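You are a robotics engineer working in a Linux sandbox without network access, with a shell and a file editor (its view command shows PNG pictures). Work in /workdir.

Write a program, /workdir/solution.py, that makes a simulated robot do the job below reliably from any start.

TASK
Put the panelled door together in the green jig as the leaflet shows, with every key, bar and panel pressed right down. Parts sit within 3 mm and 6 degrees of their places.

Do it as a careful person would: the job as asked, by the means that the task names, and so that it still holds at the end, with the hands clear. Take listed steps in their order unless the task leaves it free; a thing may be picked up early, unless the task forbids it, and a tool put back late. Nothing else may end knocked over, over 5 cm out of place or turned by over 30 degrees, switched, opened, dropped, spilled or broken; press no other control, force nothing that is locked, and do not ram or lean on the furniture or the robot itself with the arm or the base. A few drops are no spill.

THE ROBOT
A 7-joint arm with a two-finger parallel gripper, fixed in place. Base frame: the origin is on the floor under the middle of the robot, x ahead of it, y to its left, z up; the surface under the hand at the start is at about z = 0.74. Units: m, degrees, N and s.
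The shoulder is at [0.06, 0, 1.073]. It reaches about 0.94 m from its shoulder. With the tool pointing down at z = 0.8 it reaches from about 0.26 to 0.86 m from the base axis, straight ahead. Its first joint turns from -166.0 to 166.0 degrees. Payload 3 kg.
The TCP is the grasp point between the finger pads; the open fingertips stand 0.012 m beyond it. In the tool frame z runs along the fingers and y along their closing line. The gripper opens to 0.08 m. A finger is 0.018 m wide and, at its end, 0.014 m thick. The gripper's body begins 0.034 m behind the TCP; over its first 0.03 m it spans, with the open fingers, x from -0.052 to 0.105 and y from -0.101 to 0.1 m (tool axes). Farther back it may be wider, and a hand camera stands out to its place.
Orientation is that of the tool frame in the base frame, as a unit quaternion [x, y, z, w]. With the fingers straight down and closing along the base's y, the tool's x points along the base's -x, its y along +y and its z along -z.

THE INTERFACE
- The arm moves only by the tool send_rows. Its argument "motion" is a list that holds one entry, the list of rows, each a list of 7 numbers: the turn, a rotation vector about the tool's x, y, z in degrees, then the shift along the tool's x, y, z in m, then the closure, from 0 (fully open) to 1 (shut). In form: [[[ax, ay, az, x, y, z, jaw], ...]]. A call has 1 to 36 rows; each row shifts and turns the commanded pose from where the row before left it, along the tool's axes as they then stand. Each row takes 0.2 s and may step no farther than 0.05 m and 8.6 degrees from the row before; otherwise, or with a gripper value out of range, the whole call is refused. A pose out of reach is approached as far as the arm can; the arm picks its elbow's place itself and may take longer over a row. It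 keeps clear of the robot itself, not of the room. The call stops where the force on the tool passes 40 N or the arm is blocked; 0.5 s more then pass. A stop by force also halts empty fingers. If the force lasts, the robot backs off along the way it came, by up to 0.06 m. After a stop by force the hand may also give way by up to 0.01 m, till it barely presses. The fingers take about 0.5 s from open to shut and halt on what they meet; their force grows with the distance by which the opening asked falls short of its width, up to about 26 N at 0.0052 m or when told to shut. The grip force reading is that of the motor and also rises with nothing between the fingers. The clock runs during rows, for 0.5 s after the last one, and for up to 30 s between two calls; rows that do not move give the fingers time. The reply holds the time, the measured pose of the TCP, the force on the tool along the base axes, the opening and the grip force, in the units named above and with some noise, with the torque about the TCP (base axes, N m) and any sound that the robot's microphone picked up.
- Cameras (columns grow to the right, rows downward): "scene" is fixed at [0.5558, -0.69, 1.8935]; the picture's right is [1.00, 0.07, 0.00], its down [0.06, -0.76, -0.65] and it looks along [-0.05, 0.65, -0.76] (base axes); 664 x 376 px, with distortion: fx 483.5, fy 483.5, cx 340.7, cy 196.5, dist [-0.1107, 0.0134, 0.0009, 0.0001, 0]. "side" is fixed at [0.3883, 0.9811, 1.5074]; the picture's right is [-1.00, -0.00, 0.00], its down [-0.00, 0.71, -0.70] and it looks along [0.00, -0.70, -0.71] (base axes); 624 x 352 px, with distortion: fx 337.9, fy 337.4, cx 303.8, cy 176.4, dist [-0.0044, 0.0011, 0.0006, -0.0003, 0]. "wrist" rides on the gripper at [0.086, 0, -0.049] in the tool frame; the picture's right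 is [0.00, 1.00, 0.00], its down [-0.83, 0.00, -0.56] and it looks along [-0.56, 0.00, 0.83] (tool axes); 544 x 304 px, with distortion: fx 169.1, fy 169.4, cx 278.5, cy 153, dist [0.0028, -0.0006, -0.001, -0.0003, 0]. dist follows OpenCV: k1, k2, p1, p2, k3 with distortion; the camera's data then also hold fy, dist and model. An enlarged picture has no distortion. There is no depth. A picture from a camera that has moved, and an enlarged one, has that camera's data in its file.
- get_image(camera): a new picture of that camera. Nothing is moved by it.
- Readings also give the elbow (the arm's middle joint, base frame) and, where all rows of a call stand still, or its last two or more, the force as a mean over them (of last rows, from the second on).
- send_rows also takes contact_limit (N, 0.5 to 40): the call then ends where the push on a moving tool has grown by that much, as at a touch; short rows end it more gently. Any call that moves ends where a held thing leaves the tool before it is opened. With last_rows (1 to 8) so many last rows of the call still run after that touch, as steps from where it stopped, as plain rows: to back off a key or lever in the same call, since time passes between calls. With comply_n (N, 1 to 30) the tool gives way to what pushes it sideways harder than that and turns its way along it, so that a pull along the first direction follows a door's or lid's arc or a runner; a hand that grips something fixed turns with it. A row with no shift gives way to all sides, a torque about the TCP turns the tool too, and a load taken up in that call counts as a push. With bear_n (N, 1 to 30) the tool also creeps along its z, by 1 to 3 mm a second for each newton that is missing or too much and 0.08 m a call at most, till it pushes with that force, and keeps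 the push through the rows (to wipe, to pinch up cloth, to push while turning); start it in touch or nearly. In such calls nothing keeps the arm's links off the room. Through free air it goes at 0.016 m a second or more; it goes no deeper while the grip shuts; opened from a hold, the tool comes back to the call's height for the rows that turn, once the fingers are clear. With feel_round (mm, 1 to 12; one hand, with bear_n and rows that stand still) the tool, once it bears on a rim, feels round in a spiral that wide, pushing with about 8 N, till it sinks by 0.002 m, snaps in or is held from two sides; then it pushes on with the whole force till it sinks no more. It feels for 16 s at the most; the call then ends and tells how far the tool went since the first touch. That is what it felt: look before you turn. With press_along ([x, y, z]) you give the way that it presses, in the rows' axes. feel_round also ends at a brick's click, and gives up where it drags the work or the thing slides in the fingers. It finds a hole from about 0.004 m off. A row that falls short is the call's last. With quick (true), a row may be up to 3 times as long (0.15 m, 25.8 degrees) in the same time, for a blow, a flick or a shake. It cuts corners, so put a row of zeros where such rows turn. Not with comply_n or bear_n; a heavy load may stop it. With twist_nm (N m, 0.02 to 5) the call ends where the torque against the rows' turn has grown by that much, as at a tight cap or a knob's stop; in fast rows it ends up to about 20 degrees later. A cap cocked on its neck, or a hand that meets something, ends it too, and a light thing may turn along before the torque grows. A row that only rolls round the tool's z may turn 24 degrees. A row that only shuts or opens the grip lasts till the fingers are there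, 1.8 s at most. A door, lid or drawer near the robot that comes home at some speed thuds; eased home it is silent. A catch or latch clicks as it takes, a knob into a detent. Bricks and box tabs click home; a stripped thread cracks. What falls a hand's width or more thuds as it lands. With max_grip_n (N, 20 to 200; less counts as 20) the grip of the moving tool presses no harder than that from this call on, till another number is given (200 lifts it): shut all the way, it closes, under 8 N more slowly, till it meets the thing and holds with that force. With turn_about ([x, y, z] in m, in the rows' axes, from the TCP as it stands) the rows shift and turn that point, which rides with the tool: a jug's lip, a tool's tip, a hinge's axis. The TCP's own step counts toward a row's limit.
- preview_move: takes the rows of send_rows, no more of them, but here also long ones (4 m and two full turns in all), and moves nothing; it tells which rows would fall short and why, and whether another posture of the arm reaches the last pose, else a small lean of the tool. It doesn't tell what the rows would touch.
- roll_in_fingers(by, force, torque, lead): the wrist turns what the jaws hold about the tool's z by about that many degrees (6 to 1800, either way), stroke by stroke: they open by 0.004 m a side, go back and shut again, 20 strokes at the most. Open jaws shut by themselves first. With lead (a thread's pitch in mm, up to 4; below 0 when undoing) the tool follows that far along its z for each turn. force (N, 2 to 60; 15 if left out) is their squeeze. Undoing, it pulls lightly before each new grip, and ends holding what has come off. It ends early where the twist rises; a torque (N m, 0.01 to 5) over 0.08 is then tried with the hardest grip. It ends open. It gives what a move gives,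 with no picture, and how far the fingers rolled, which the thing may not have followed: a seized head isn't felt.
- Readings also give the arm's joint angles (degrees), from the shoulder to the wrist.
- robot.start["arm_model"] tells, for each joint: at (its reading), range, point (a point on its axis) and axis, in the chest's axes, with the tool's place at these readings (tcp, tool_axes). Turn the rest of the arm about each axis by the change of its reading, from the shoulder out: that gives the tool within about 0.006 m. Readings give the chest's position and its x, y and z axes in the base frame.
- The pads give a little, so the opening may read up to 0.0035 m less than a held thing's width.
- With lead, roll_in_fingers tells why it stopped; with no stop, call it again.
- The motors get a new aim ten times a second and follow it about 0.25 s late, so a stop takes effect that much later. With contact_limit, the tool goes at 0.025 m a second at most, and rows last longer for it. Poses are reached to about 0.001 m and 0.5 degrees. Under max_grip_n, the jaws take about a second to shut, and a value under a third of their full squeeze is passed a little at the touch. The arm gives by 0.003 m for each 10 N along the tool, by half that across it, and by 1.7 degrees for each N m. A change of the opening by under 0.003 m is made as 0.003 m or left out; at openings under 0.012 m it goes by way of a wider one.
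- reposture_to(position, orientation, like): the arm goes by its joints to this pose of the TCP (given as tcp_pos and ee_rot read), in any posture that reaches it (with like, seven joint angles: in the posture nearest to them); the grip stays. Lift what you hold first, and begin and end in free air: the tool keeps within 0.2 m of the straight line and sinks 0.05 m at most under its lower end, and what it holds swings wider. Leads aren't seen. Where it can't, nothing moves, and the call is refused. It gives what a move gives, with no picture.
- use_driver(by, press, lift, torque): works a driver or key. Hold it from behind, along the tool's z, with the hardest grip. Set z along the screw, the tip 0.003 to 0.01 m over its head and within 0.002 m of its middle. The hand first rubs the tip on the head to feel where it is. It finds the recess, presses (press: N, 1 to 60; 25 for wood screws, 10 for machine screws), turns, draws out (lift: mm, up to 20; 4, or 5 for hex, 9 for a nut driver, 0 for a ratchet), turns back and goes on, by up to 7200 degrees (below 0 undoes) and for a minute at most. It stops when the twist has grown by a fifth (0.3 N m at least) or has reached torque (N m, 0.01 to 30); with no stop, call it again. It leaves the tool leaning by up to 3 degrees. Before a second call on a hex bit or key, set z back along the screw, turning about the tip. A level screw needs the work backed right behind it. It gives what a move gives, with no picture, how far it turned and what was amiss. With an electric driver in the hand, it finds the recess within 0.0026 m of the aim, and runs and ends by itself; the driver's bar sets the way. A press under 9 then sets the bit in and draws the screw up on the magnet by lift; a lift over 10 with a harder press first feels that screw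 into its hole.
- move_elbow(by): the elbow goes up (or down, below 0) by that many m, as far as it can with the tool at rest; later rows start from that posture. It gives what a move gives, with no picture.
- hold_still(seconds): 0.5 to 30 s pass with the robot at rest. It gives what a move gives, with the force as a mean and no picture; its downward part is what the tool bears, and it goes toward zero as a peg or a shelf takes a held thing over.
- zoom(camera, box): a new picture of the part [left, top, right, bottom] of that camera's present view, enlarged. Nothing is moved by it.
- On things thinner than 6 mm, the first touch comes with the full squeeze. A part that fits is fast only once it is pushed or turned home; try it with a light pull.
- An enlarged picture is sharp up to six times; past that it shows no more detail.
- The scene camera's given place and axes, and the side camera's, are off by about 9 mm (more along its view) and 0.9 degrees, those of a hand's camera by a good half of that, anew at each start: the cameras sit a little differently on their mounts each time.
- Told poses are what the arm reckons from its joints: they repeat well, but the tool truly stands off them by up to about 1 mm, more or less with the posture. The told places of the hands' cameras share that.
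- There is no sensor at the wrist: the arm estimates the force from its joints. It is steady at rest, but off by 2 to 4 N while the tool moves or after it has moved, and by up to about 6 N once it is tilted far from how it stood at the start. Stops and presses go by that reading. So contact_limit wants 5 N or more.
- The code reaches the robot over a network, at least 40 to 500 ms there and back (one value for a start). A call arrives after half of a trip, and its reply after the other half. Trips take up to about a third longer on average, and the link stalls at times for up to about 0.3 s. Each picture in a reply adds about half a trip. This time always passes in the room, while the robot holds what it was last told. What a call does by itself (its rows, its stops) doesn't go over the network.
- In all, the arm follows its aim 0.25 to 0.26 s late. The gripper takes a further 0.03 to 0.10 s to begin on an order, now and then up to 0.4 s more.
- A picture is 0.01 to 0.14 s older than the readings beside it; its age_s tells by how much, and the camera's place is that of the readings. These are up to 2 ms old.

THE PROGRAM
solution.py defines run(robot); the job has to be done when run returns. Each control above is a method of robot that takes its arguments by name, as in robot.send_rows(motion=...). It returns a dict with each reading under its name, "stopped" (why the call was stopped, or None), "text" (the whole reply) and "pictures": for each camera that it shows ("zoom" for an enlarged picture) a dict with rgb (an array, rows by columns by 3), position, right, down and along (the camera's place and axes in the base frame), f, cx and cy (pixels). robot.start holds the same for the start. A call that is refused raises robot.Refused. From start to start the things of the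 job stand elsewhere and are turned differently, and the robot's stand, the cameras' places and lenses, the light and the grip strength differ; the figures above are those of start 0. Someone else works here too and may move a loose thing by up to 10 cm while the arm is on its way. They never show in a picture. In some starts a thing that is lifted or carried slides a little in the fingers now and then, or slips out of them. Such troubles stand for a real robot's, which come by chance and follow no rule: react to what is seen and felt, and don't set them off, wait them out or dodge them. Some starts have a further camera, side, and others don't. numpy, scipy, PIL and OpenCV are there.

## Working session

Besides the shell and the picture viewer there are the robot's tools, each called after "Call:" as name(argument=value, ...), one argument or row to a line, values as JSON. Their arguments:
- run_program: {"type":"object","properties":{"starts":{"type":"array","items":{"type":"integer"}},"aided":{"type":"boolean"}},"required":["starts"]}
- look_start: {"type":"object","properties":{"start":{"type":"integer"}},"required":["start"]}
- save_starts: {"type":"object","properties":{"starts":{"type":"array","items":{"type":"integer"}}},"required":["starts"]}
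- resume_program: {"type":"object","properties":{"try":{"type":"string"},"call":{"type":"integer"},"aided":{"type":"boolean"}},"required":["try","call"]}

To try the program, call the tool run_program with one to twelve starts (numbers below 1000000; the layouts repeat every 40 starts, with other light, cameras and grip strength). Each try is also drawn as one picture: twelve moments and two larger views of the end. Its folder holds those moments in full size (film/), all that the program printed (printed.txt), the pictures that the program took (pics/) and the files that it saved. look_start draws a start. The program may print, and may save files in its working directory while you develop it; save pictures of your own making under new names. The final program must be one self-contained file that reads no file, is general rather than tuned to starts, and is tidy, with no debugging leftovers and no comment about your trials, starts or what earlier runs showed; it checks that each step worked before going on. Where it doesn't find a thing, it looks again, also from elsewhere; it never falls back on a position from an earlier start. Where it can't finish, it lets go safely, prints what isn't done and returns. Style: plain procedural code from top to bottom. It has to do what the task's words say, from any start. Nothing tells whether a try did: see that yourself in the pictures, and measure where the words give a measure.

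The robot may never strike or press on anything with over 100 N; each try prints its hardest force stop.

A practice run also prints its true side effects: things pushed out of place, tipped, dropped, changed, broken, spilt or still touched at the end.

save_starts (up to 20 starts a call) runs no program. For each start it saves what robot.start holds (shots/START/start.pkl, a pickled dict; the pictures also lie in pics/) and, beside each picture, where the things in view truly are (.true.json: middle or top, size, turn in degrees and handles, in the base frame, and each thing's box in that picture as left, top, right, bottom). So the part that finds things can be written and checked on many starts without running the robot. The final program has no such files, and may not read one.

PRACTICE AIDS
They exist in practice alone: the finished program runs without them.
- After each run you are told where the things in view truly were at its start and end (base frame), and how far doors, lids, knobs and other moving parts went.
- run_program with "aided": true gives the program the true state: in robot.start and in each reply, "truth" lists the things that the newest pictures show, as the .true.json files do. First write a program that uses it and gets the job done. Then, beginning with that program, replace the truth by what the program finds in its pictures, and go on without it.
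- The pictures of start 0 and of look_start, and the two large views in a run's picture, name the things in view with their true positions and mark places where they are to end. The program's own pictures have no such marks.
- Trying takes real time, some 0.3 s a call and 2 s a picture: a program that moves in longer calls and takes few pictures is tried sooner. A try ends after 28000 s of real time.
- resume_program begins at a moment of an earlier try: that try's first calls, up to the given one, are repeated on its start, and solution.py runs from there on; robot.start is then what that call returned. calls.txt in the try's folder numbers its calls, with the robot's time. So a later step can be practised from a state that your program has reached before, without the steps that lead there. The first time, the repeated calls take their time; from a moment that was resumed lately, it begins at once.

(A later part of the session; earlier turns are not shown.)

```bash
cd /workdir && cat src/40_vision.py src/45_travel.py src/50_jig.py
```

```text
# ---------------------------------------------------------------- pictures

def told_pose(shot):
    T = pose(np.array(shot['position']) * 1000)
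    T[:3, :3] = Rotation.from_matrix(np.array([shot['right'], shot['down'], shot['along']]).T).as_matrix()
    return T


def take(camera, points=None, most=4.0):
    """A new view, enlarged round the points (wrist camera only) by no more than most."""
    whole = arm['robot'].start['pictures'][camera]
    size = np.array(whole['rgb'].shape[1::-1])
    middle, span = size / 2, size
    if points is not None:
        lens = {'eye': arm['tool'] @ arm['mount'], 'f': whole['f'], 'centre': (whole['cx'], whole['cy'])}
        pixels = np.clip(project(lens, points), 0, size)
        span = size * np.clip(((np.ptp(pixels, axis=0) + 12) / size).max(), 1 / most, 1)
        middle = np.clip((pixels.min(0) + pixels.max(0)) / 2, span / 2, size - span / 2)
    box = np.r_[middle - span / 2, middle + span / 2].round().astype(int).tolist()
    shot = arm['robot'].zoom(camera=camera, box=box)['pictures']['zoom']
    view = {'image': shot['rgb'].astype(np.float32), 'f': shot['f'], 'centre': np.array([shot['cx'], shot['cy']]) - 0.5,
            'told': told_pose(shot), 'eye': told_pose(shot), 'fingers': []}
    if camera == 'wrist':
        view.update(reading=arm['tool'], opening=arm['opening'])
        mount_view(view)
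    dbg_view(view)  #dev
    return view


def mount_view(view):
    """Works out where the tool, the camera and the fingers truly were."""
    view['tool'] = pose(-arm['offset']) @ view['told'] @ inv(arm['told mount'])
    view['eye'] = view['tool'] @ arm['mount']
    view['fingers'] = fingers_at(view['tool'], view['opening'])


def fingers_at(tool, opening):
    return [(world['models']['finger'], tool @ pose(yaw=a) @ pose((0, opening / 2, 0))) for a in (0, 180)]


def bodies_of(parts):
    return [(world['models'][name], T) for name, T in parts]


def centre_of(name, T):
    model = world['models'][name]
    return apply(T, (model['low'] + model['high']) / 2)


def project(view, points):
    q = apply(inv(view['eye']), points)
    return q[..., :2] / np.maximum(q[..., 2:], 1) * view['f'] + view['centre']


def in_picture(view, pixels, margin=0):
    return ((pixels > margin) & (pixels < np.array(view['image'].shape[1::-1]) - 1 - margin)).all(-1)


def sample(image, pixels, how=cv2.INTER_LINEAR):
    """The image's values at a two-dimensional array of pixels."""
    pixels = np.clip(pixels, -9, 9999).astype(np.float32)
    return cv2.remap(image, pixels[..., 0], pixels[..., 1], how, borderMode=cv2.BORDER_REPLICATE)


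def grid(frame, half, step, z=0.0):
    """Points of a square grid in a frame's plane, rows along its y."""
    x, y = np.meshgrid(*2 * [np.arange(-half, half + step / 2, step)])
    return apply(frame, np.stack([x, y, 0 * x + z], -1))


# ---------------------------------------------------------------- fitting models to edges

def edges_of(view, model, T, others):
    """The edge points of a body that a view shows: their numbers, pixels and normals in the picture."""
    points = apply(T, model['points'])
    pixels = project(view, points)
    shown = np.flatnonzero(in_picture(view, pixels, 3))
    shown = shown[~hidden(points[shown], view['eye'][:3, 3], [(model, T)] + others + view['fingers'])]
    along = project(view, points[shown] + model['ways'][shown] @ T[:3, :3].T) - pixels[shown]
    return shown, pixels[shown], along[:, ::-1] * (-1, 1)


def outline(view, model, T, others, apart):
    """Numbers and weights of the edge points that lie clear of the next edge by some pixels."""
    shown, pixels, normals = edges_of(view, model, T, others)
    if len(shown) < 3:
        return shown, np.zeros(len(shown))
    length = np.linalg.norm(normals, axis=1) * model['spacing']
    weights = np.minimum(length / 3, 1)
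    if apart:
        near = [(m, S) for m, S in others + view['fingers'] if gap_between(model, T, m, S) < 30]
        for m, S in near:
            weights *= ~inside(m, apply(inv(S) @ T, model['points'][shown]), 1.2)
        crowd = np.vstack([pixels] + [edges_of(view, m, S, [(model, T)])[1] for m, S in near])
        offsets = crowd[cKDTree(crowd).query(pixels, min(16, len(crowd)))[1]] - pixels[:, None]
        across = np.abs((offsets * unit(normals)[:, None]).sum(-1))
        along = np.abs((offsets * unit(normals)[:, None, ::-1] * (1, -1)).sum(-1))
        weights *= np.where(((across > 0.4) & (across < apart) & (along < 1 + 0.6 * length[:, None])).any(1), 0.1, 1)
    return shown, weights


def gap_between(model, T, other, S):
    local = apply(inv(S) @ T, model['points'][::5])
    return np.linalg.norm(np.maximum(0, np.maximum(other['low'] - local, local - other['high'])), axis=1).min()


def edge_offsets(view, points, ways, reach):
    """For each point: how far across its edge the picture has one, how clear that is, and the pixels per mm."""
    pixels = project(view, points)
    along = unit(project(view, points + 0.1 * ways) - pixels)
    normals = along[:, ::-1] * (-1, 1)
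    steps = np.arange(-reach - 2, reach + 3)
    line = pixels[:, None] + steps[:, None] * normals[:, None]
    profile = sum(sample(view['image'], line + side * along[:, None], cv2.INTER_CUBIC) for side in (-1.5, 0, 1.5)) / 3
    slope = np.linalg.norm(profile[:, 2:] - profile[:, :-2], axis=-1) / 2
    clear = np.clip((slope[:, 1:-1] - 2) / (4 + 0.05 * profile[:, 2:-2].mean(-1)), 0, 2)
    clear *= (slope[:, 1:-1] >= slope[:, 2:]) & (slope[:, 1:-1] > slope[:, :-2]) & in_picture(view, line[:, 2:-2], 1)
    rows, best = np.arange(len(points)), (clear * np.exp(-2 * (steps[2:-2] / reach) ** 2)).argmax(1)
    a, b, c = (slope[rows, best + k] for k in range(3))
    offset = steps[best + 2] + np.clip(0.5 * (a - c) / np.minimum(a - 2 * b + c, -1e-6), -1, 1)
    q = apply(inv(view['eye']), points)
    gain = np.c_[normals, -(normals * q[:, :2]).sum(1) / q[:, 2]] * view['f'] / q[:, 2:]
    return offset, np.minimum(clear[rows, best], 1), gain @ view['eye'][:3, :3].T


def edge_equations(view, model, T, seen, reach):
    """Edge points, with their pixels per mm, their offsets from the picture's edges and their weights."""
    shown, weights = seen
    points = apply(T, model['points'][shown])
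    offset, clear, gain = edge_offsets(view, points, model['ways'][shown] @ T[:3, :3].T, max(reach, 3))
    return points, gain, offset, 0.3 * weights * clear / (1 + (offset / (0.3 * reach)) ** 2) ** 2


def agreement(views, name, T, others=()):
    """The share of a body's edges that the views bear out; its long edges and those at either end count alike."""
    model, agreed, total = world['models'][name], np.zeros(3), np.zeros(3)
    for view in views:
        shown, weights = outline(view, model, T, list(others), 2.0)
        if len(shown):
            points, ways = model['points'][shown], model['ways'][shown]
            offset, clear, _ = edge_offsets(view, apply(T, points), ways @ T[:3, :3].T, 3)
            group = np.where(np.abs(ways[:, 0]) > 0.9, 2, points[:, 0] > 0)
            agreed += np.bincount(group, weights * clear * np.exp(-0.5 * (offset / 0.8) ** 2), 3)
            total += np.bincount(group, weights, 3)
    return np.cbrt(np.prod((agreed + 2 * agreed.sum() / (total.sum() + 2)) / (total + 2)))


def jacobian_in(frame, points, gain):
    """How the offsets change with a twist given in a frame."""
    local = gain @ frame[:3, :3]
    return np.c_[local, np.radians(np.cross(apply(inv(frame), points), local))]


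def correction(views, parts, frame, sigma, others=(), start=np.eye(4), reaches=(6, 4, 3, 2)):
    """The small motion, held back by sigma (a twist in the frame), that lays parts on the edges in the views."""
    stiffness, C = np.array(sigma, float) ** -2, start
    for reach in reaches:
        moved = [(model, C @ T) for model, T in bodies_of(parts)]
        seen = [(view, k, outline(view, *moved[k], moved[:k] + moved[k + 1:] + list(others), 2.5 * (reach <= 3)))
                for view in views for k in range(len(parts))]
        for _ in range(3):
            H, b = np.diag(stiffness), -stiffness * untwist(inv(frame) @ C @ frame)
            for view, k, edges in seen:
                if len(edges[0]):
                    points, gain, offset, weight = edge_equations(view, moved[k][0], C @ parts[k][1], edges, reach)
                    J = jacobian_in(frame, points, gain)
                    H, b = H + J.T @ (J * weight[:, None]), b + J.T @ (weight * offset)
            C = frame @ twist(np.linalg.solve(H, b)) @ inv(frame) @ C
    return C


def fit(views, name, T, sigma, others=(), frame=None, prior=None, reaches=(6, 4, 3, 2)):
    """A body's pose refined from T, held near the prior, and how well the views agree with it."""
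    prior = T if prior is None else prior
    frame = pose(centre_of(name, prior) - prior[:3, 3]) @ prior if frame is None else frame
    T = correction(views, [(name, prior)], frame, sigma, others, T @ inv(prior), reaches) @ prior
    return T, agreement(views, name, T, others)


def edge_maps(view, blur):
    """How clearly an edge of each of twelve directions runs through each pixel."""
    if ('maps', blur) not in view:
        image = cv2.GaussianBlur(view['image'], (0, 0), 0.8)
        gx, gy = (cv2.Sobel(image, -1, k, 1 - k, scale=1 / 8) for k in (1, 0))
        xx, xy, yy = (cv2.GaussianBlur((a * b).sum(-1), (0, 0), 1) for a, b in ((gx, gx), (gx, gy), (gy, gy)))
        level = xx + yy + (4 + 0.06 * image.mean(-1)) ** 2
        maps = [((xx - yy) * np.cos(a) + 2 * xy * np.sin(a)) / level for a in np.radians(np.arange(0, 360, 30))]
        maps = [cv2.GaussianBlur((np.maximum(m, 0) ** 2).astype(np.float32), (0, 0), blur) for m in maps]
        view['maps', blur] = np.pad(maps, ((0, 0), (1, 1), (1, 1)))
    return view['maps', blur]


def search(views, name, T, spread, others=(), frame=None, step=2.5):
    """The pose within a spread (a twist in the frame) at which a body's edges match best."""
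    model = world['models'][name]
    frame = pose(centre_of(name, T) - T[:3, 3]) @ T if frame is None else frame
    seen = [(v, *outline(v, model, T, list(others), 0)) for v in views]
    seen = [(v, shown[::1 + len(shown) // 250], w[::1 + len(shown) // 250]) for v, shown, w in seen if len(shown) > 5]
    if not seen:
        return T
    view, points = seen[0][0], apply(T, model['points'][seen[0][1]])
    ranges = []
    for axis, reach in zip(np.eye(6), spread):
        moved = project(view, apply(frame @ twist(axis) @ inv(frame), points)) - project(view, points)
        ranges.append(np.linspace(-reach, reach, 1 + 2 * int(np.ceil(reach * np.linalg.norm(moved, axis=1).mean() / step))))
    if np.prod([len(r) for r in ranges]) > 30000:
        T = search(views, name, T, spread, others, frame, 1.4 * step)
        return search(views, name, T, [np.ptp(r[:2]) * 0.9 for r in ranges], others, frame, step)
    twists = np.stack(np.meshgrid(*ranges), -1).reshape(-1, 6)
    poses = np.tile(np.eye(4), (len(twists), 1, 1))
    poses[:, :3, :3], poses[:, :3, 3] = Rotation.from_rotvec(twists[:, 3:], degrees=True).as_matrix(), twists[:, :3]
    poses = frame @ poses @ inv(frame) @ T
    score = np.zeros(len(poses))
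    for view, shown, weights in seen:
        maps = edge_maps(view, round(0.4 * step, 1))
        ends = np.c_[np.vstack([model['points'][shown], (model['points'] + model['ways'])[shown]]), np.ones(2 * len(shown))]
        for first in range(0, len(poses), 3000):
            q = (inv(view['eye']) @ poses[first:first + 3000])[:, :3].astype(np.float32) @ ends.T.astype(np.float32)
            (u, u2), (v, v2) = (np.split(q[:, k] / np.maximum(q[:, 2], 1) * view['f'], 2, 1) for k in (0, 1))
            way = np.round(np.arctan2(u2 - u, v - v2) * 12 / np.pi).astype(int) % 12
            column = np.clip(u + view['centre'][0] + 1.5, 0, maps.shape[2] - 1).astype(int)
            row = np.clip(v + view['centre'][1] + 1.5, 0, maps.shape[1] - 1).astype(int)
            score[first:first + 3000] += maps[way, row, column] @ weights
    return poses[score.argmax()]


# ---------------------------------------------------------------- moving about

def swept_points(tool, opening=None, load=None):
    """Points on the hand, its fingers and what it holds."""
    bodies = [(world['models']['hand'], tool)] + fingers_at(tool, arm['opening'] if opening is None else opening)
    if load:
        bodies.append((world['models'][load[0]], tool @ load[1]))
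    return np.vstack([apply(T, np.vstack([model['points'][::3]] + model['corners'])) for model, T in bodies])


def off_leaflet(points, margin):
    x, y, z = apply(inv(world['leaflet']), points).T
    return not ((np.abs(x) < 211 + margin) & (y < 300 + margin) & (z < margin)).any()


def raised(T, extra=0.0):
    """The pose lifted till the hand and its load are over everything on the table."""
    lowest = swept_points(T, load=arm['load'])[:, 2].min()
    return pose((0, 0, max(0.0, CLEAR_HEIGHT + extra - lowest))) @ T


def free_way(postures):
    """Whether the arm can go by its joints from each posture to the next, clear of the parts and the leaflet."""
    for a, b in zip(postures, postures[1:]):
        for share in np.linspace(0, 1, 3 + int(np.abs(b - a).max() / 5))[1:]:
            points = swept_points(forward(a + share * (b - a))[0], load=arm['load'])
            if points[:, 2].min() < CLEAR_HEIGHT - 6 or not off_leaflet(points, 6):
                return False
    return True


def travel(T):
    """Takes the tool up, across and down to a pose; tells whether it got there."""
    for extra, detour in itertools.product((0, 12, 30, 70), (False, True)):
        start, end = raised(arm['aim'], extra), raised(T, extra)
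        front = end.copy()
        front[:2, 3] = apply(world['jig'], (0, -50, 0))[:2]
        stops = [front, end] if detour else [end]
        postures = [posture(stop) for stop in stops]
        if any(joints is None for joints in postures):
            continue
        if start[2, 3] > arm['aim'][2, 3] + 1 and not move(start, 12) and arm['stopped']:
            return False
        if free_way([arm['joints']] + postures):
            return all(swing(*stop) for stop in zip(stops, postures)) and (end[2, 3] < T[2, 3] + 0.5 or move(T, 10))
    return False


def viewpoint(target, away, heading, slant):
    """The tool pose at which the camera has the target in the clear part of its picture, slant off the vertical."""
    tool = hand((0, 0, 0), heading)
    sight = apply(arm['mount'], unit(np.array([0, -0.2, 1])) * away) - arm['mount'][:3, 3]
    tool = hand((0, 0, 0), heading, np.degrees(np.arctan2(-sight[0], sight[2])) - slant)
    return pose(target - apply(tool, arm['mount'][:3, 3] + sight)) @ tool


def view_of(target, points, stands, most=4.0):
    """A view from the first of the stands (distance, heading, slant) that the arm can take, or None."""
    for stand in stands:
        T = viewpoint(np.array(target), *stand)
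        joints = posture(T)
        if joints is not None and abs(joints[2]) < 1 and np.allclose(raised(T), T) and travel(T):
            return take('wrist', points, most)
    return None


# ---------------------------------------------------------------- the jig and the hand camera

def best_matches(plan, pattern, yaws):
    """For each point of a plan view, how well a pattern matches at the best of the yaws, and that yaw."""
    best, at = np.full(plan.shape, -9, np.float32), np.zeros(plan.shape)
    for yaw in yaws:
        spin = cv2.getRotationMatrix2D((len(pattern) // 2,) * 2, -float(yaw), 1)
        score = cv2.filter2D(plan, -1, cv2.warpAffine(pattern, spin, pattern.shape), borderType=cv2.BORDER_REPLICATE)
        at[score > best] = yaw
        best = np.maximum(best, score)
    return best, at


def green_plate(view, middle, half):
    """The likeliest pose of the jig in a view, from its colour, and how well it matches."""
    ground = grid(pose((*middle, JIG_HEIGHT)), half, 5)
    pixels = project(view, ground)
    r, g, b = np.log(sample(cv2.blur(view['image'], (3, 3)), pixels) + 8).transpose(2, 0, 1)
    green = np.clip((g - np.maximum(r - 0.05, b + 0.08)) / 0.1, 0, 1) * in_picture(view, pixels)
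    local, model = grid(np.eye(4), 230, 5), world['models']['jig']
    bare = inside(model, local - (0, 0, 1)) & ~inside(model, local + (0, 0, 1))
    pattern = (2 * bare - 1.0 * inside(model, local - (0, 0, 1), 20)) / bare.sum()
    score, yaws = best_matches(green, pattern.astype(np.float32), range(0, 180, 2))
    J = pose(ground.reshape(-1, 3)[score.argmax()], yaws.flat[score.argmax()])
    return J @ pose(yaw=180 * (J[:2, 1] @ J[:2, 3] < 0)), score.max()


def sighting(view, T):
    """The jig as one view has it: the tool's pose, the jig's pose in the camera, and the weight of that."""
    model = world['models']['jig']
    points, gain, _, weight = edge_equations(view, model, T, outline(view, model, T, [], 2.5), 2)
    A = jacobian_in(T, points, gain)
    spread = np.linalg.inv(A.T @ (A * weight[:, None])) + np.diag([0.2] * 3 + [0.03] * 3) ** 2
    return view['tool'], inv(view['eye']) @ T, np.linalg.cholesky(np.linalg.inv(spread)).T


def mount_misfit(x, J, sightings):
    J, mount = J @ twist(x[6:]), arm['told mount'] @ twist(x[:6])
    errors = [weight @ untwist(inv(tool @ mount @ seen) @ J) for tool, seen, weight in sightings]
    return np.hstack(errors + [x[:3] / 8, x[3:6], J[:2, 2] / 0.001])


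def calibrate(views, J):
    """Finds the hand camera's true mount and the jig's pose from several views of the jig; None if they disagree."""
    turns = np.vstack([np.c_[np.eye(3), v['reading'][:3, :3]] for v in views] + [0.3 * np.eye(3, 6)])
    shifts = np.hstack([(v['told'] - v['reading'])[:3, 3] for v in views] + [np.zeros(3)])
    arm['offset'], place = np.split(np.linalg.lstsq(turns, shifts, rcond=None)[0], 2)
    arm['told mount'] = arm['mount'] = pose(place)
    arm['mount'][:3, :3] = Rotation.from_matrix([(inv(v['reading']) @ v['told'])[:3, :3] for v in views]).mean().as_matrix()
    for doubt in (24, 8, 3, 0):
        sightings = []
        for view in views:
            mount_view(view)
            T = search([view], 'jig', J, doubt * np.array([1, 1, 0.7, 0, 0, 0.12]), step=1.5 + doubt / 10)
            T, agreed = fit([view], 'jig', T, (3, 3, 3, 0.3, 0.3, 1), reaches=(6, 4, 3, 2) if doubt > 3 else (3, 2))
            if agreed > 0.5:
                sightings.append(sighting(view, T))
        if len(sightings) < 3:
            return None
        best = least_squares(mount_misfit, np.zeros(12), args=(J, sightings), loss='soft_l1', f_scale=2)
        J, arm['mount'] = J @ twist(best.x[6:]), arm['told mount'] @ twist(best.x[:6])
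    for view in views:
        mount_view(view)
    return J if len(sightings) > 3 and np.mean(best.fun ** 2) < 4 else None


def box_of(name, T, margin=0.0):
    """The corners of a box round a body."""
    model = world['models'][name]
    return apply(T, list(itertools.product(*zip(model['low'] - margin, model['high'] + margin))))


def set_jig(J):
    """Takes a pose for the jig, and keeps the room behind it free till the leaflet is found."""
    world.update(jig=J, leaflet=J @ pose((0, 160, TABLE_HEIGHT - JIG_HEIGHT)) @ turn((60, 0, 0)))


def find_jig():
    """Finds the jig and the leaflet, and calibrates the hand camera on the jig; tells whether that worked."""
    cameras = [camera for camera in ('scene', 'side') if camera in arm['robot'].start['pictures']]
    for attempt in range(4):
        J, match = green_plate(take(cameras[attempt % len(cameras)]), (400, 0), 800)
        if match < 0.45:
            aside = hand((350, 300 * (-1) ** attempt, 1100), 0)
            swing(aside, posture(aside))
            continue
        set_jig(J)
        heading = yaw_of(J) + 90
        wide = view_of(J[:3, 3], None, itertools.product((390, 430, 350), (heading, bearing_of(J[:3, 3])), (8, 0, 18)))
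        J, match = green_plate(wide, J[:2, 3], 300) if wide else (J, 0)
        if match < 0.45:
            continue
        set_jig(J)
        views = [view_of(J[:3, 3], box_of('jig', J, 15), itertools.product(aways, (heading + turned + 7 * attempt,), slants))
                 for turned, aways, slants in ((0, (270, 300, 330), (3, 13)), (0, (270, 300, 330), (32, 24, 16)),
                                               (90, (270, 300, 330), (24, 14, 4)), (-70, (270, 300, 330), (24, 14, 4)),
                                               (170, (270, 300, 330), (9, 18, 0)))]
        views = [view for view in views if view]
        J = calibrate(views, J) if len(views) > 3 else None
        if J is not None:
            set_jig(J)
            mount_view(wide)
            foot = J @ pose((0, 205, TABLE_HEIGHT - JIG_HEIGHT))
            T = search([wide], 'leaflet', foot @ turn((60, 0, 0)), (110, 60, 0, 0, 0, 14), frame=foot, step=3)
            T, agreed = fit([wide] + views, 'leaflet', T, (9, 9, 1, 1, 0.2, 3), frame=foot, reaches=(8, 6, 4, 3))
            dbg('leaflet', (inv(J) @ T)[:3, 3], agreed, 'J', J[:3, 3], 'X', untwist(inv(arm['told mount']) @ arm['mount']))  #dev
            if agreed > 0.2:
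                world['leaflet'] = T
            return True
    return False
```

```bash
cd /workdir && cat src/60_find.py src/65_plan.py; cat dev/tail_dbg.py; cat dev/digest.py dev/brief.sh resume.sh build.sh
```

```text
# ---------------------------------------------------------------- finding the loose parts

def placed_parts():
    return [('jig', world['jig'])] + [(name, world['jig'] @ seat) for name, seat in world['placed'].values()]


def fixed_parts():
    return placed_parts() + [('leaflet', world['leaflet'])]


def tint(view, name):
    """A picture in which the part's wood is brighter than table and mats."""
    return np.log(cv2.GaussianBlur(view['image'], (0, 0), 0.8) + 8) @ np.float32(KIT[name]['tint'])


def table_area(view, ground):
    """Which points of a plan view lie within the blue table top."""
    pixels = project(view, ground)
    r, g, b = np.log(sample(cv2.blur(view['image'], (5, 5)), pixels) + 8).transpose(2, 0, 1)
    seen = in_picture(view, pixels, 2)
    cool = cv2.erode(np.uint8(seen & (r - b < min(np.percentile((r - b)[seen], 10) + 0.15, 0.15))), np.ones((3, 3)))
    area = np.zeros(seen.shape, np.uint8)
    if cool.any():
        cv2.fillConvexPoly(area, cv2.convexHull(cv2.findNonZero(cool)), 1)
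    return seen & (cv2.dilate(area, np.ones((5, 5))) > 0)


def candidates(view, name, middle, known):
    """Level poses at which a view's colours suggest a part, best first, with their contrast."""
    model, step = world['models'][name], 2.0
    height = KIT[name]['face']
    ground = grid(pose((*middle[:2], MAT_HEIGHT + height)), 320, step)
    local = grid(np.eye(4), step * (model['high'][0] // step + 12), step, height - 0.1)
    body = inside(model, local)
    ring = cv2.dilate(np.uint8(body), np.ones((9, 9))) - cv2.dilate(np.uint8(body), np.ones((3, 3)))
    yaws = range(0, KIT[name]['symmetry'], int(np.clip(300 / model['high'][0], 2, 15)))
    score, yaws = best_matches(sample(tint(view, name), project(view, ground)),
                               np.float32(body / body.sum() - ring / ring.sum()), yaws)
    peaks = (score == cv2.dilate(score, np.ones((7, 7)))) & (score > 0.2) & table_area(view, ground)
    spots, score, yaws = ground[peaks], score[peaks], yaws[peaks]
    free = ~hidden(spots, view['eye'][:3, 3], bodies_of(known) + view['fingers'])
    return [(pose(spots[k] - (0, 0, height), yaws[k]), score[k]) for k in np.argsort(-score) if free[k]]


def overlaps(name, T, parts):
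    core = apply(T, world['models'][name]['core'])
    return any(inside(m, apply(inv(S), core)).mean() > 0.15 for m, S in bodies_of(parts)
               if np.linalg.norm(S[:3, 3] - T[:3, 3]) < m['high'][0] + world['models'][name]['high'][0] + 50)


def parts_in(view, names, middle):
    """The loose parts of these kinds that a wide view shows."""
    found = []
    for name in names:
        missing = KIT[name]['count'] - sum(n == name for n, _ in placed_parts())
        known, tried, rated = fixed_parts() + found, [(n, T) for n, T in world['absent'] if n == name], []
        for T, contrast in candidates(view, name, middle, known) if missing else []:
            if len(rated) > missing + 3 or overlaps(name, T, known + tried):
                continue
            agreed = 1.0
            if name != 'key':
                turns = (0, 180) if KIT[name]['symmetry'] == 360 else (0,)
                spread = (10 + 0.16 * world['models'][name]['high'][0], 7, 0, 0, 0, 3)
                starts = [search([view], name, T @ pose(yaw=a), spread, step=1.3) for a in turns]
                T, agreed = max((fit([view], name, S, (3, 3, 3, 3, 2, 3), bodies_of(known), reaches=(3, 2)) for S in starts),
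                                key=lambda f: f[1])
            tried.append((name, T))
            rated.append((agreed, contrast, T))
        rated.sort(key=lambda r: -r[0] * r[1])
        if rated: dbg('rated', name, ' '.join('%.2f/%.2f' % r[:2] for r in rated))  #dev
        for agreed, contrast, T in rated:
            if missing and np.greater((agreed, contrast), KIT[name]['glimpse']).all() and not overlaps(name, T, fixed_parts() + found):
                found.append((name, T))
                missing -= 1
    return found


def survey(name, near=None):
    """Looks over the table, from one place after another, till a part of this kind shows; first round a point, if given."""
    left = name in ('stile', 'rail', 'key')
    side, kinds = (-1, list(KIT)[:3]) if left else (1, list(KIT)[3:])
    spots = [(360 * side, -10), (450 * side, 70), (280 * side, -110), (0, 0), (-360 * side, -10)]
    for middle in [near] * (near is not None) + [apply(world['jig'], (x, y, 0)) for x, y in spots]:
        heading = bearing_of(middle)
        view = view_of(middle, grid(pose(middle, yaw_of(world['jig'])), 210, 420).reshape(-1, 3),
                       itertools.product((430, 390), (heading, heading + 180), (5, 15, 25, 35)))
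        if view:
            found = parts_in(view, kinds, middle)
            dbg_draw(view, found)  #dev
            found.sort(key=lambda part: np.linalg.norm(part[1][:2, 3] - (0 if near is None else near[:2])))
            world['loose'] = found + [(n, T) for n, T in world['loose'] if n not in kinds]
            if any(n == name for n, _ in found):
                return
    world['absent'] = []


def settled(name, T):
    """Where a part that is let go in this pose comes to rest, unless it topples."""
    points, below = world['models'][name]['points'], bodies_of(placed_parts())
    while apply(T, points)[:, 2].min() > MAT_HEIGHT + 1 and not any(
            inside(model, apply(inv(S) @ T, points), -1).any() for model, S in below):
        T = lowered(T, 2)
    return T


def about_centre(name, T, degrees):
    """A pose turned about the part's centre, by a rotation vector in its own frame."""
    centre = centre_of(name, np.eye(4))
    return T @ pose(centre) @ turn(degrees) @ pose(-centre)


def best_pose(views, name, guess, others):
    """The pose near a guess that explains the views best, however the part lies, and how well it does."""
    size = world['models'][name]['high'][0]
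    spread = np.array([14, 14, 16, 0, 0, np.clip(400 / size, 4, 15)])
    starts = [[guess]]
    if name == 'key':
        level = pose(centre_of(name, guess)) @ pose(-centre_of(name, np.eye(4)))
        starts += [[about_centre(name, level @ pose(yaw=yaw), lie) for yaw in range(0, 180, 30)]
                   for lie in ((0, 0, 0), (90, 0, 0), (0, 90, 0))]

    def refined(T, spread, step):
        frame = pose(centre_of(name, T), yaw_of(T))
        T = search(views, name, T, spread, others, frame, step)
        T = search(views, name, T, np.minimum(spread, (2, 2, 2, 5, 60 / size, 60 / size)), others, frame, step / 2)
        T, agreed = fit(views, name, T, (3, 3, 3, 5, 5, 5), others)
        return T, agreed * (corners_of(name, T)[:, 2].min() > TABLE_HEIGHT - 3.5)

    fits = []
    for group in starts:
        fits = sorted(fits + [refined(T, spread, 6) for T in group], key=lambda f: -f[1])
        if fits[0][1] > 0.66:
            return fits[0]
    leaning = (*spread[:3] / 2, 30, np.clip(1200 / size, 10, 30), spread[5])
    for T in [guess] * (name != 'key') + [T for T, _ in fits[:4]]:
        fits = sorted(fits + [refined(T, leaning, 6)], key=lambda f: -f[1])
        if fits[0][1] > 0.66:
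            break
    return fits[0]


def close_views(name, T, turns):
    """Views of a part from near by, from headings that are turned so far off the arm's own."""
    centre = centre_of(name, T)
    away = 130 + 0.7 * world['models'][name]['high'][0]
    views = [view_of(centre, box_of(name, T, 24),
                     itertools.product((away, away + 40), bearing_of(centre) + turned * np.array([1, 4, 2.5, 0]), (25, 12, 35)))
             for turned in turns]
    return [view for view in views if view]


def examine(name, guess, others):
    """The exact pose of a part that lies near the guess, and the views that show it; None if it isn't there."""
    for turns in ((-35, 35), (50, -20)):
        views = close_views(name, guess, turns)
        if not views:
            return None
        T, agreed = best_pose(views, name, guess, bodies_of(others))
        dbg('examine', name, T[:3, 3], lean_of(T), agreed, 'moved', np.linalg.norm(centre_of(name, T) - centre_of(name, guess)))  #dev
        for view in views: dbg_draw(view, [(name, T)])  #dev
        if agreed < 0.3 or agreed > KIT[name]['sure'] + 0.12 and np.linalg.norm(centre_of(name, T) - centre_of(name, guess)) < 8:
            break
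        guess = T
    if name == 'key' and world['spots'] and not upright(T):
        # A key's two ends look alike; one that has toppled off the mat lies with its top outward.
        outward = unit(centre_of(name, T) - np.mean(world['spots'], 0))
        T = T if T[:3, 2] @ (outward + (0, 0, 2)) > 0 else about_centre(name, T, (180, 0, 0))
    return (T, views) if agreed > KIT[name]['sure'] else None


def locate(name):
    """Finds a loose part of a kind and takes it off the list; gives its exact pose and close views of it, or None."""
    near = None
    for _ in range(4):
        if not any(n == name for n, _ in world['loose']):
            survey(name, near)
        part = next((p for p in world['loose'] if p[0] == name), None)
        if part is None:
            return None
        world['loose'] = [p for p in world['loose'] if p is not part]
        found = examine(*part, placed_parts() + world['loose'])
        if found:
            return found
        world['absent'] += [part] * (near is not None)
        near, world['loose'] = np.r_[part[1][:2, 3], MAT_HEIGHT], []
    return None


# ---------------------------------------------------------------- choosing grips

def lowered(T, by):
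    return pose((0, 0, -by)) @ T


def corners_of(name, T):
    return apply(T, np.vstack(world['models'][name]['corners']))


def levelled(name, T):
    """A part's pose turned, about its centre, the least way that lays it flat on one of its faces."""
    k = np.abs(T[2, :3]).argmax()
    axis = np.cross(np.eye(3)[k] * np.sign(T[2, k]), T[2, :3])
    return about_centre(name, T, unit(axis) * np.degrees(np.arcsin(np.linalg.norm(axis))))


def upright(T):
    return lean_of(T) < 40


def approach(tool):
    """The steepest way up on which the open fingers slide along what is between them."""
    return unit(np.array([0, 0, 1]) - tool[:3, 1] * tool[2, 1])


def room_round(tool, opening, parts):
    """How near the hand and its fingers come to any of the parts."""
    hand_bodies = [(world['models']['hand'], tool)] + fingers_at(tool, opening)
    points = [apply(T, np.vstack([model['points'], model['core']])) for model, T in bodies_of(parts)]
    points = np.vstack(points + [np.zeros((1, 3))])
    points = points[np.linalg.norm(points - tool[:3, 3], axis=1) < 200]
    return min(distance(model, apply(inv(T), points)).min(initial=99) for model, T in hand_bodies)


def can_stand(tool, opening, parts):
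    """Whether the arm reaches a pose, with the hand clear of the table, the leaflet and the parts."""
    return (corners_of('hand', tool)[:, 2].min() > MAT_HEIGHT + 2 and off_leaflet(swept_points(tool, opening), 8)
            and posture(tool) is not None and room_round(tool, opening, parts) > 0.3)


def plan_fitting(name, T, seat, others):
    """A grip (the tool in the part's frame) that serves both where the part lies and in its seat.

    Gives the grip, the width between the fingers, the play beside them and the seat, or None."""
    kit = KIT[name]
    for play in (10, 5) if upright(T) else ():
        plans = []
        for (x, y, heading), flip in itertools.product(kit['grips'], (0, 180)):
            grip = hand((x, y, kit['tips'] + 12), heading + flip)
            if can_stand(T @ grip, kit['width'] + play, others):
                for yaw in range(0, 360, kit['symmetry']):
                    put = world['jig'] @ seat @ pose(yaw=yaw) @ grip
                    put[2, 3] = max(put[2, 3], world['jig'][2, 3] + kit['floor'] + 12)
                    if can_stand(put, kit['width'] + 4, placed_parts()):
                        rolls = posture(T @ grip)[6] + 30, posture(put)[6] + 30
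                        cost = np.abs(rolls).max() + 0.3 * np.ptp(rolls) + 9 * abs(x) + x
                        plans.append((cost, grip, kit['width'], play, seat @ pose(yaw=yaw)))
        if plans:
            return min(plans, key=lambda plan: plan[0])[1:]
    return None


def lifting_grips(name, T, tilts):
    """Grips, with their widths, by which a part can be lifted however it lies; tilted ones lean on the side away from the camera."""
    model, kit = world['models'][name], KIT[name]
    size = model['high'] - model['low']
    widths = {0: kit['width'], 1: kit['width']} if 'panel' in name else {k: size[k] for k in range(3) if size[k] < 45}
    for tilt, (k, width), sign in itertools.product(tilts, widths.items(), (1, -1)):
        if abs(T[2, k]) < 0.6:
            frame = pose(centre_of(name, T))
            frame[:3, 1] = sign * T[:3, k]
            frame[:3, 2] = approach(frame)
            frame[:3, 0] = np.cross(frame[:3, 1], frame[:3, 2])
            x, _, z = apply(inv(frame), corners_of(name, T)).T
            tips = max(z.min() + 2.5, z.max() - size[2] + kit['tips'])
            lift = 12 * np.cos(np.radians(tilt)) + 9.5 * np.sin(np.radians(abs(tilt)))
            shift = min(0.7 * x.max(), 9) * (tilt > 30)
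            yield inv(T) @ frame @ hand((shift, 0, tips + lift), 0, tilt), width


def tipping_grips(name, T, others):
    """Grips from which a turn of the hand raises a fallen part's top end."""
    for grip, width in lifting_grips(name, T, (46, 42)):
        if (T[2, 2] < -0.7 or grip[2, 2] < -0.4) and can_stand(T @ grip, width + 8, others):
            yield grip, width


def resting_places(name, T, others):
    """Poses of the same lean as T on spots where other parts lay before, and that are free now."""
    spots = sorted(world['spots'], key=lambda spot: abs(np.linalg.norm(spot[:2] - arm['model']['shoulder']) - 540)
                   + 0.2 * np.linalg.norm(spot - T[:3, 3]))
    reach = world['models'][name]['high'][0] + 30
    for spot in spots:
        if all(distance(model, apply(inv(S), spot + (0, 0, 8))) > reach for model, S in bodies_of(others)):
            for yaw in (0, 45, -45, 90, -90, 135, -135, 180):
                S = pose(yaw=yaw) @ T
                yield pose(spot - (*centre_of(name, S)[:2], corners_of(name, S)[:, 2].min())) @ S


def plan_shifting(name, T, seat, others):
    """A move that stands up a fallen part, or lays a part where it is handier.

    Gives the grip, the width between the fingers, the play beside them and the part's next pose, or None."""
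    flat = levelled(name, T)
    for grip, width in tipping_grips(name, T, others) if not upright(T) else ():
        for angle in (84, 78, 72):
            for S in resting_places(name, flat @ grip @ turn((0, -angle, 0)) @ inv(grip), others):
                if can_stand(S @ grip, width + 14, others):
                    return grip, width, 8, S
    for play in (8, 4):
        for grip, width in lifting_grips(name, T, (0, 15, -15, 25, 35, 41, 46)):
            if can_stand(T @ grip, width + play, others):
                for S in resting_places(name, flat, others):
                    if can_stand(S @ grip, width + 14, others) and (
                            plan_fitting(name, S, seat, others) if upright(S) else any(tipping_grips(name, S, others))):
                        return grip, width, play, S
    return None


import pickle, time, traceback, resource
np.set_printoptions(suppress=True, linewidth=200, precision=2)
DBG = {'views': [], 'draws': [], 'log': [], 'file': None, 't0': time.time()}
def dbg(*a):
    line = ' '.join('%.2f' % x if isinstance(x, float) else str(x) for x in a)
    DBG['file'].write('%d|v%d ' % (len(DBG['log']), len(DBG['views']) - 1) + line + '\n'); DBG['file'].flush()
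def dbg_view(v):
    v['n'] = len(DBG['views'])
    DBG['views'].append({k: x for k, x in v.items() if k not in ('image', 'fingers')})
def dbg_draw(v, parts):
    DBG['draws'].append((v['n'], [(n, T.copy()) for n, T in parts]))
def dbg_save():
    pickle.dump(dict(views=DBG['views'], snaps=DBG.get('snaps'), draws=DBG['draws'], log=DBG['log'], start=DBG['start'], world={k: x for k, x in world.items() if k != 'models'},
                     arm={k: x for k, x in arm.items() if k != 'robot'}), open('dbg.pkl', 'wb'))
def dbg_snap():
    import copy
    n = DBG.get('base', 0) + sum(not isinstance(o, str) for _, _, o in DBG['log'])
    DBG.setdefault('snaps', {})[n] = copy.deepcopy(({k: x for k, x in world.items() if k != 'models'}, {k: x for k, x in arm.items() if k != 'robot'}))
    dbg('-- call', n); dbg_save()
def resume(robot, name, n):
    D = pickle.load(open('/workdir/runs/%s/dbg.pkl' % name, 'rb')); DBG['base'] = n
    w, a = D['snaps'][n]; robot.start = DBG['start'] = D['start']
    world.update(w, models=kit_models()); arm.update(a, robot=robot)
class Rec:
    def __init__(s, r): s.r = r; s.start = r.start; s.Refused = r.Refused
    def __getattr__(s, k):
        def f(**a):
            try: o = getattr(s.r, k)(**a)
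            except s.r.Refused as e:
                DBG['log'].append((k, a, str(e))); dbg('REFUSED', k, str(e)[:200]); raise
            DBG['log'].append((k, a, {x: y for x, y in o.items() if x != 'pictures'}))
            if o.get('stopped') and 'contact_limit' not in a: dbg('STOP', k, o['stopped'])
            for w in ('thud', 'sound', 'heard'):
                if w in o.get('text', ''): dbg('TEXT', [l for l in o['text'].split('\n') if w in l]); break
            return o
        return f
main = run
def run(robot):
    DBG['file'] = open('dbg.txt', 'w'); DBG['start'] = robot.start
    try: main(Rec(robot))
    except Exception: dbg(traceback.format_exc()); print(traceback.format_exc()[-600:])
    dbg_save()
    print('real', int(time.time() - DBG['t0']), 's; cpu', int(time.process_time()), 's; MB', resource.getrusage(resource.RUSAGE_SELF).ru_maxrss // 1024, 'calls', len(DBG['log']), 'placed', len(world.get('placed', [])))
import sys,re,glob
for r in sys.argv[2:]:
    for d in sorted(glob.glob(f'/workdir/runs/{r}')):
        print('==',d.split('/')[-1]); out=''; steps=0
        for l in open(d+'/dbg.txt'):
            m=re.match(r'(\d+)\|v(-?\d+) (\S+) ?(.*)',l)
            if not m: continue
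            c,v,k,t=m.groups(); t=re.sub(r'\s+',' ',t).replace('[ ','[').replace(' ]',']')
            if k=='=====': out+='\n%s@%s '%(t,c)
            elif k=='left': out+='L%.1f '%float(t.split()[0])
            elif k=='press': out+='P'+','.join('%.1f'%float(x) for x in t[1:t.index(']')].split())+' '
            elif k=='LOST': out+='LOST@'+c+' '
            elif k=='feel' and t.startswith('round'): out+='FR '
            elif k=='plan' and not t.startswith('fit'): out+=t.split()[0]+' '
            elif k=='jig' and (float(t.split()[0])<0.6 or max(abs(float(x)) for x in t[t.index('[')+1:-1].split())>0.7): out+='J'+t+' '
            elif k=='examine' and float(t.split()[-3])<0.55: out+='x%s '%t.split()[-3]
            elif k=='STOP' and '40 N' in t: out+='F40 '
        L=[l[:int(sys.argv[1])] for l in out.split('\n') if l.strip()]
        clean=[l for l in L if re.fullmatch(r'\d+ [a-z ]+@\d+ L-?[0-9.]+ P\S+ ',l)]
        print(' '.join(l.split()[0]+':'+l.split()[-2]+l.split()[-1] for l in clean)); print('\n'.join([l for l in L if l not in clean and not re.fullmatch(r'\d+ [a-z ]+@\d+ ',l)][:5]))
#!/bin/bash
# short digest of a try
grep -v "steer\|rated\|roomiest\| feel [0-9]\|-- call\|TEXT\|door \[.*\]$\|last look\| grip \|REFUSED" runs/$1/dbg.txt | sed 's/  */ /g' | cut -c1-${2:-110}
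#!/bin/bash
# usage: resume.sh TRY CALL [python statement]
cd /workdir
printf "\n\ndef run(robot):\n    resume(robot, '$1', $2)\n    ${3:-assemble()}\n" > /tmp/tail_resume.py
./build.sh /tmp/tail_resume.py
#!/bin/bash
cd /workdir
if [ "$1" = final ]; then cat src/*.py | grep -v '#dev$' > solution.py; else cat src/*.py $1 dev/tail_dbg.py > solution.py; fi
python -c "import ast;ast.parse(open('solution.py').read())"; wc -l solution.py
```

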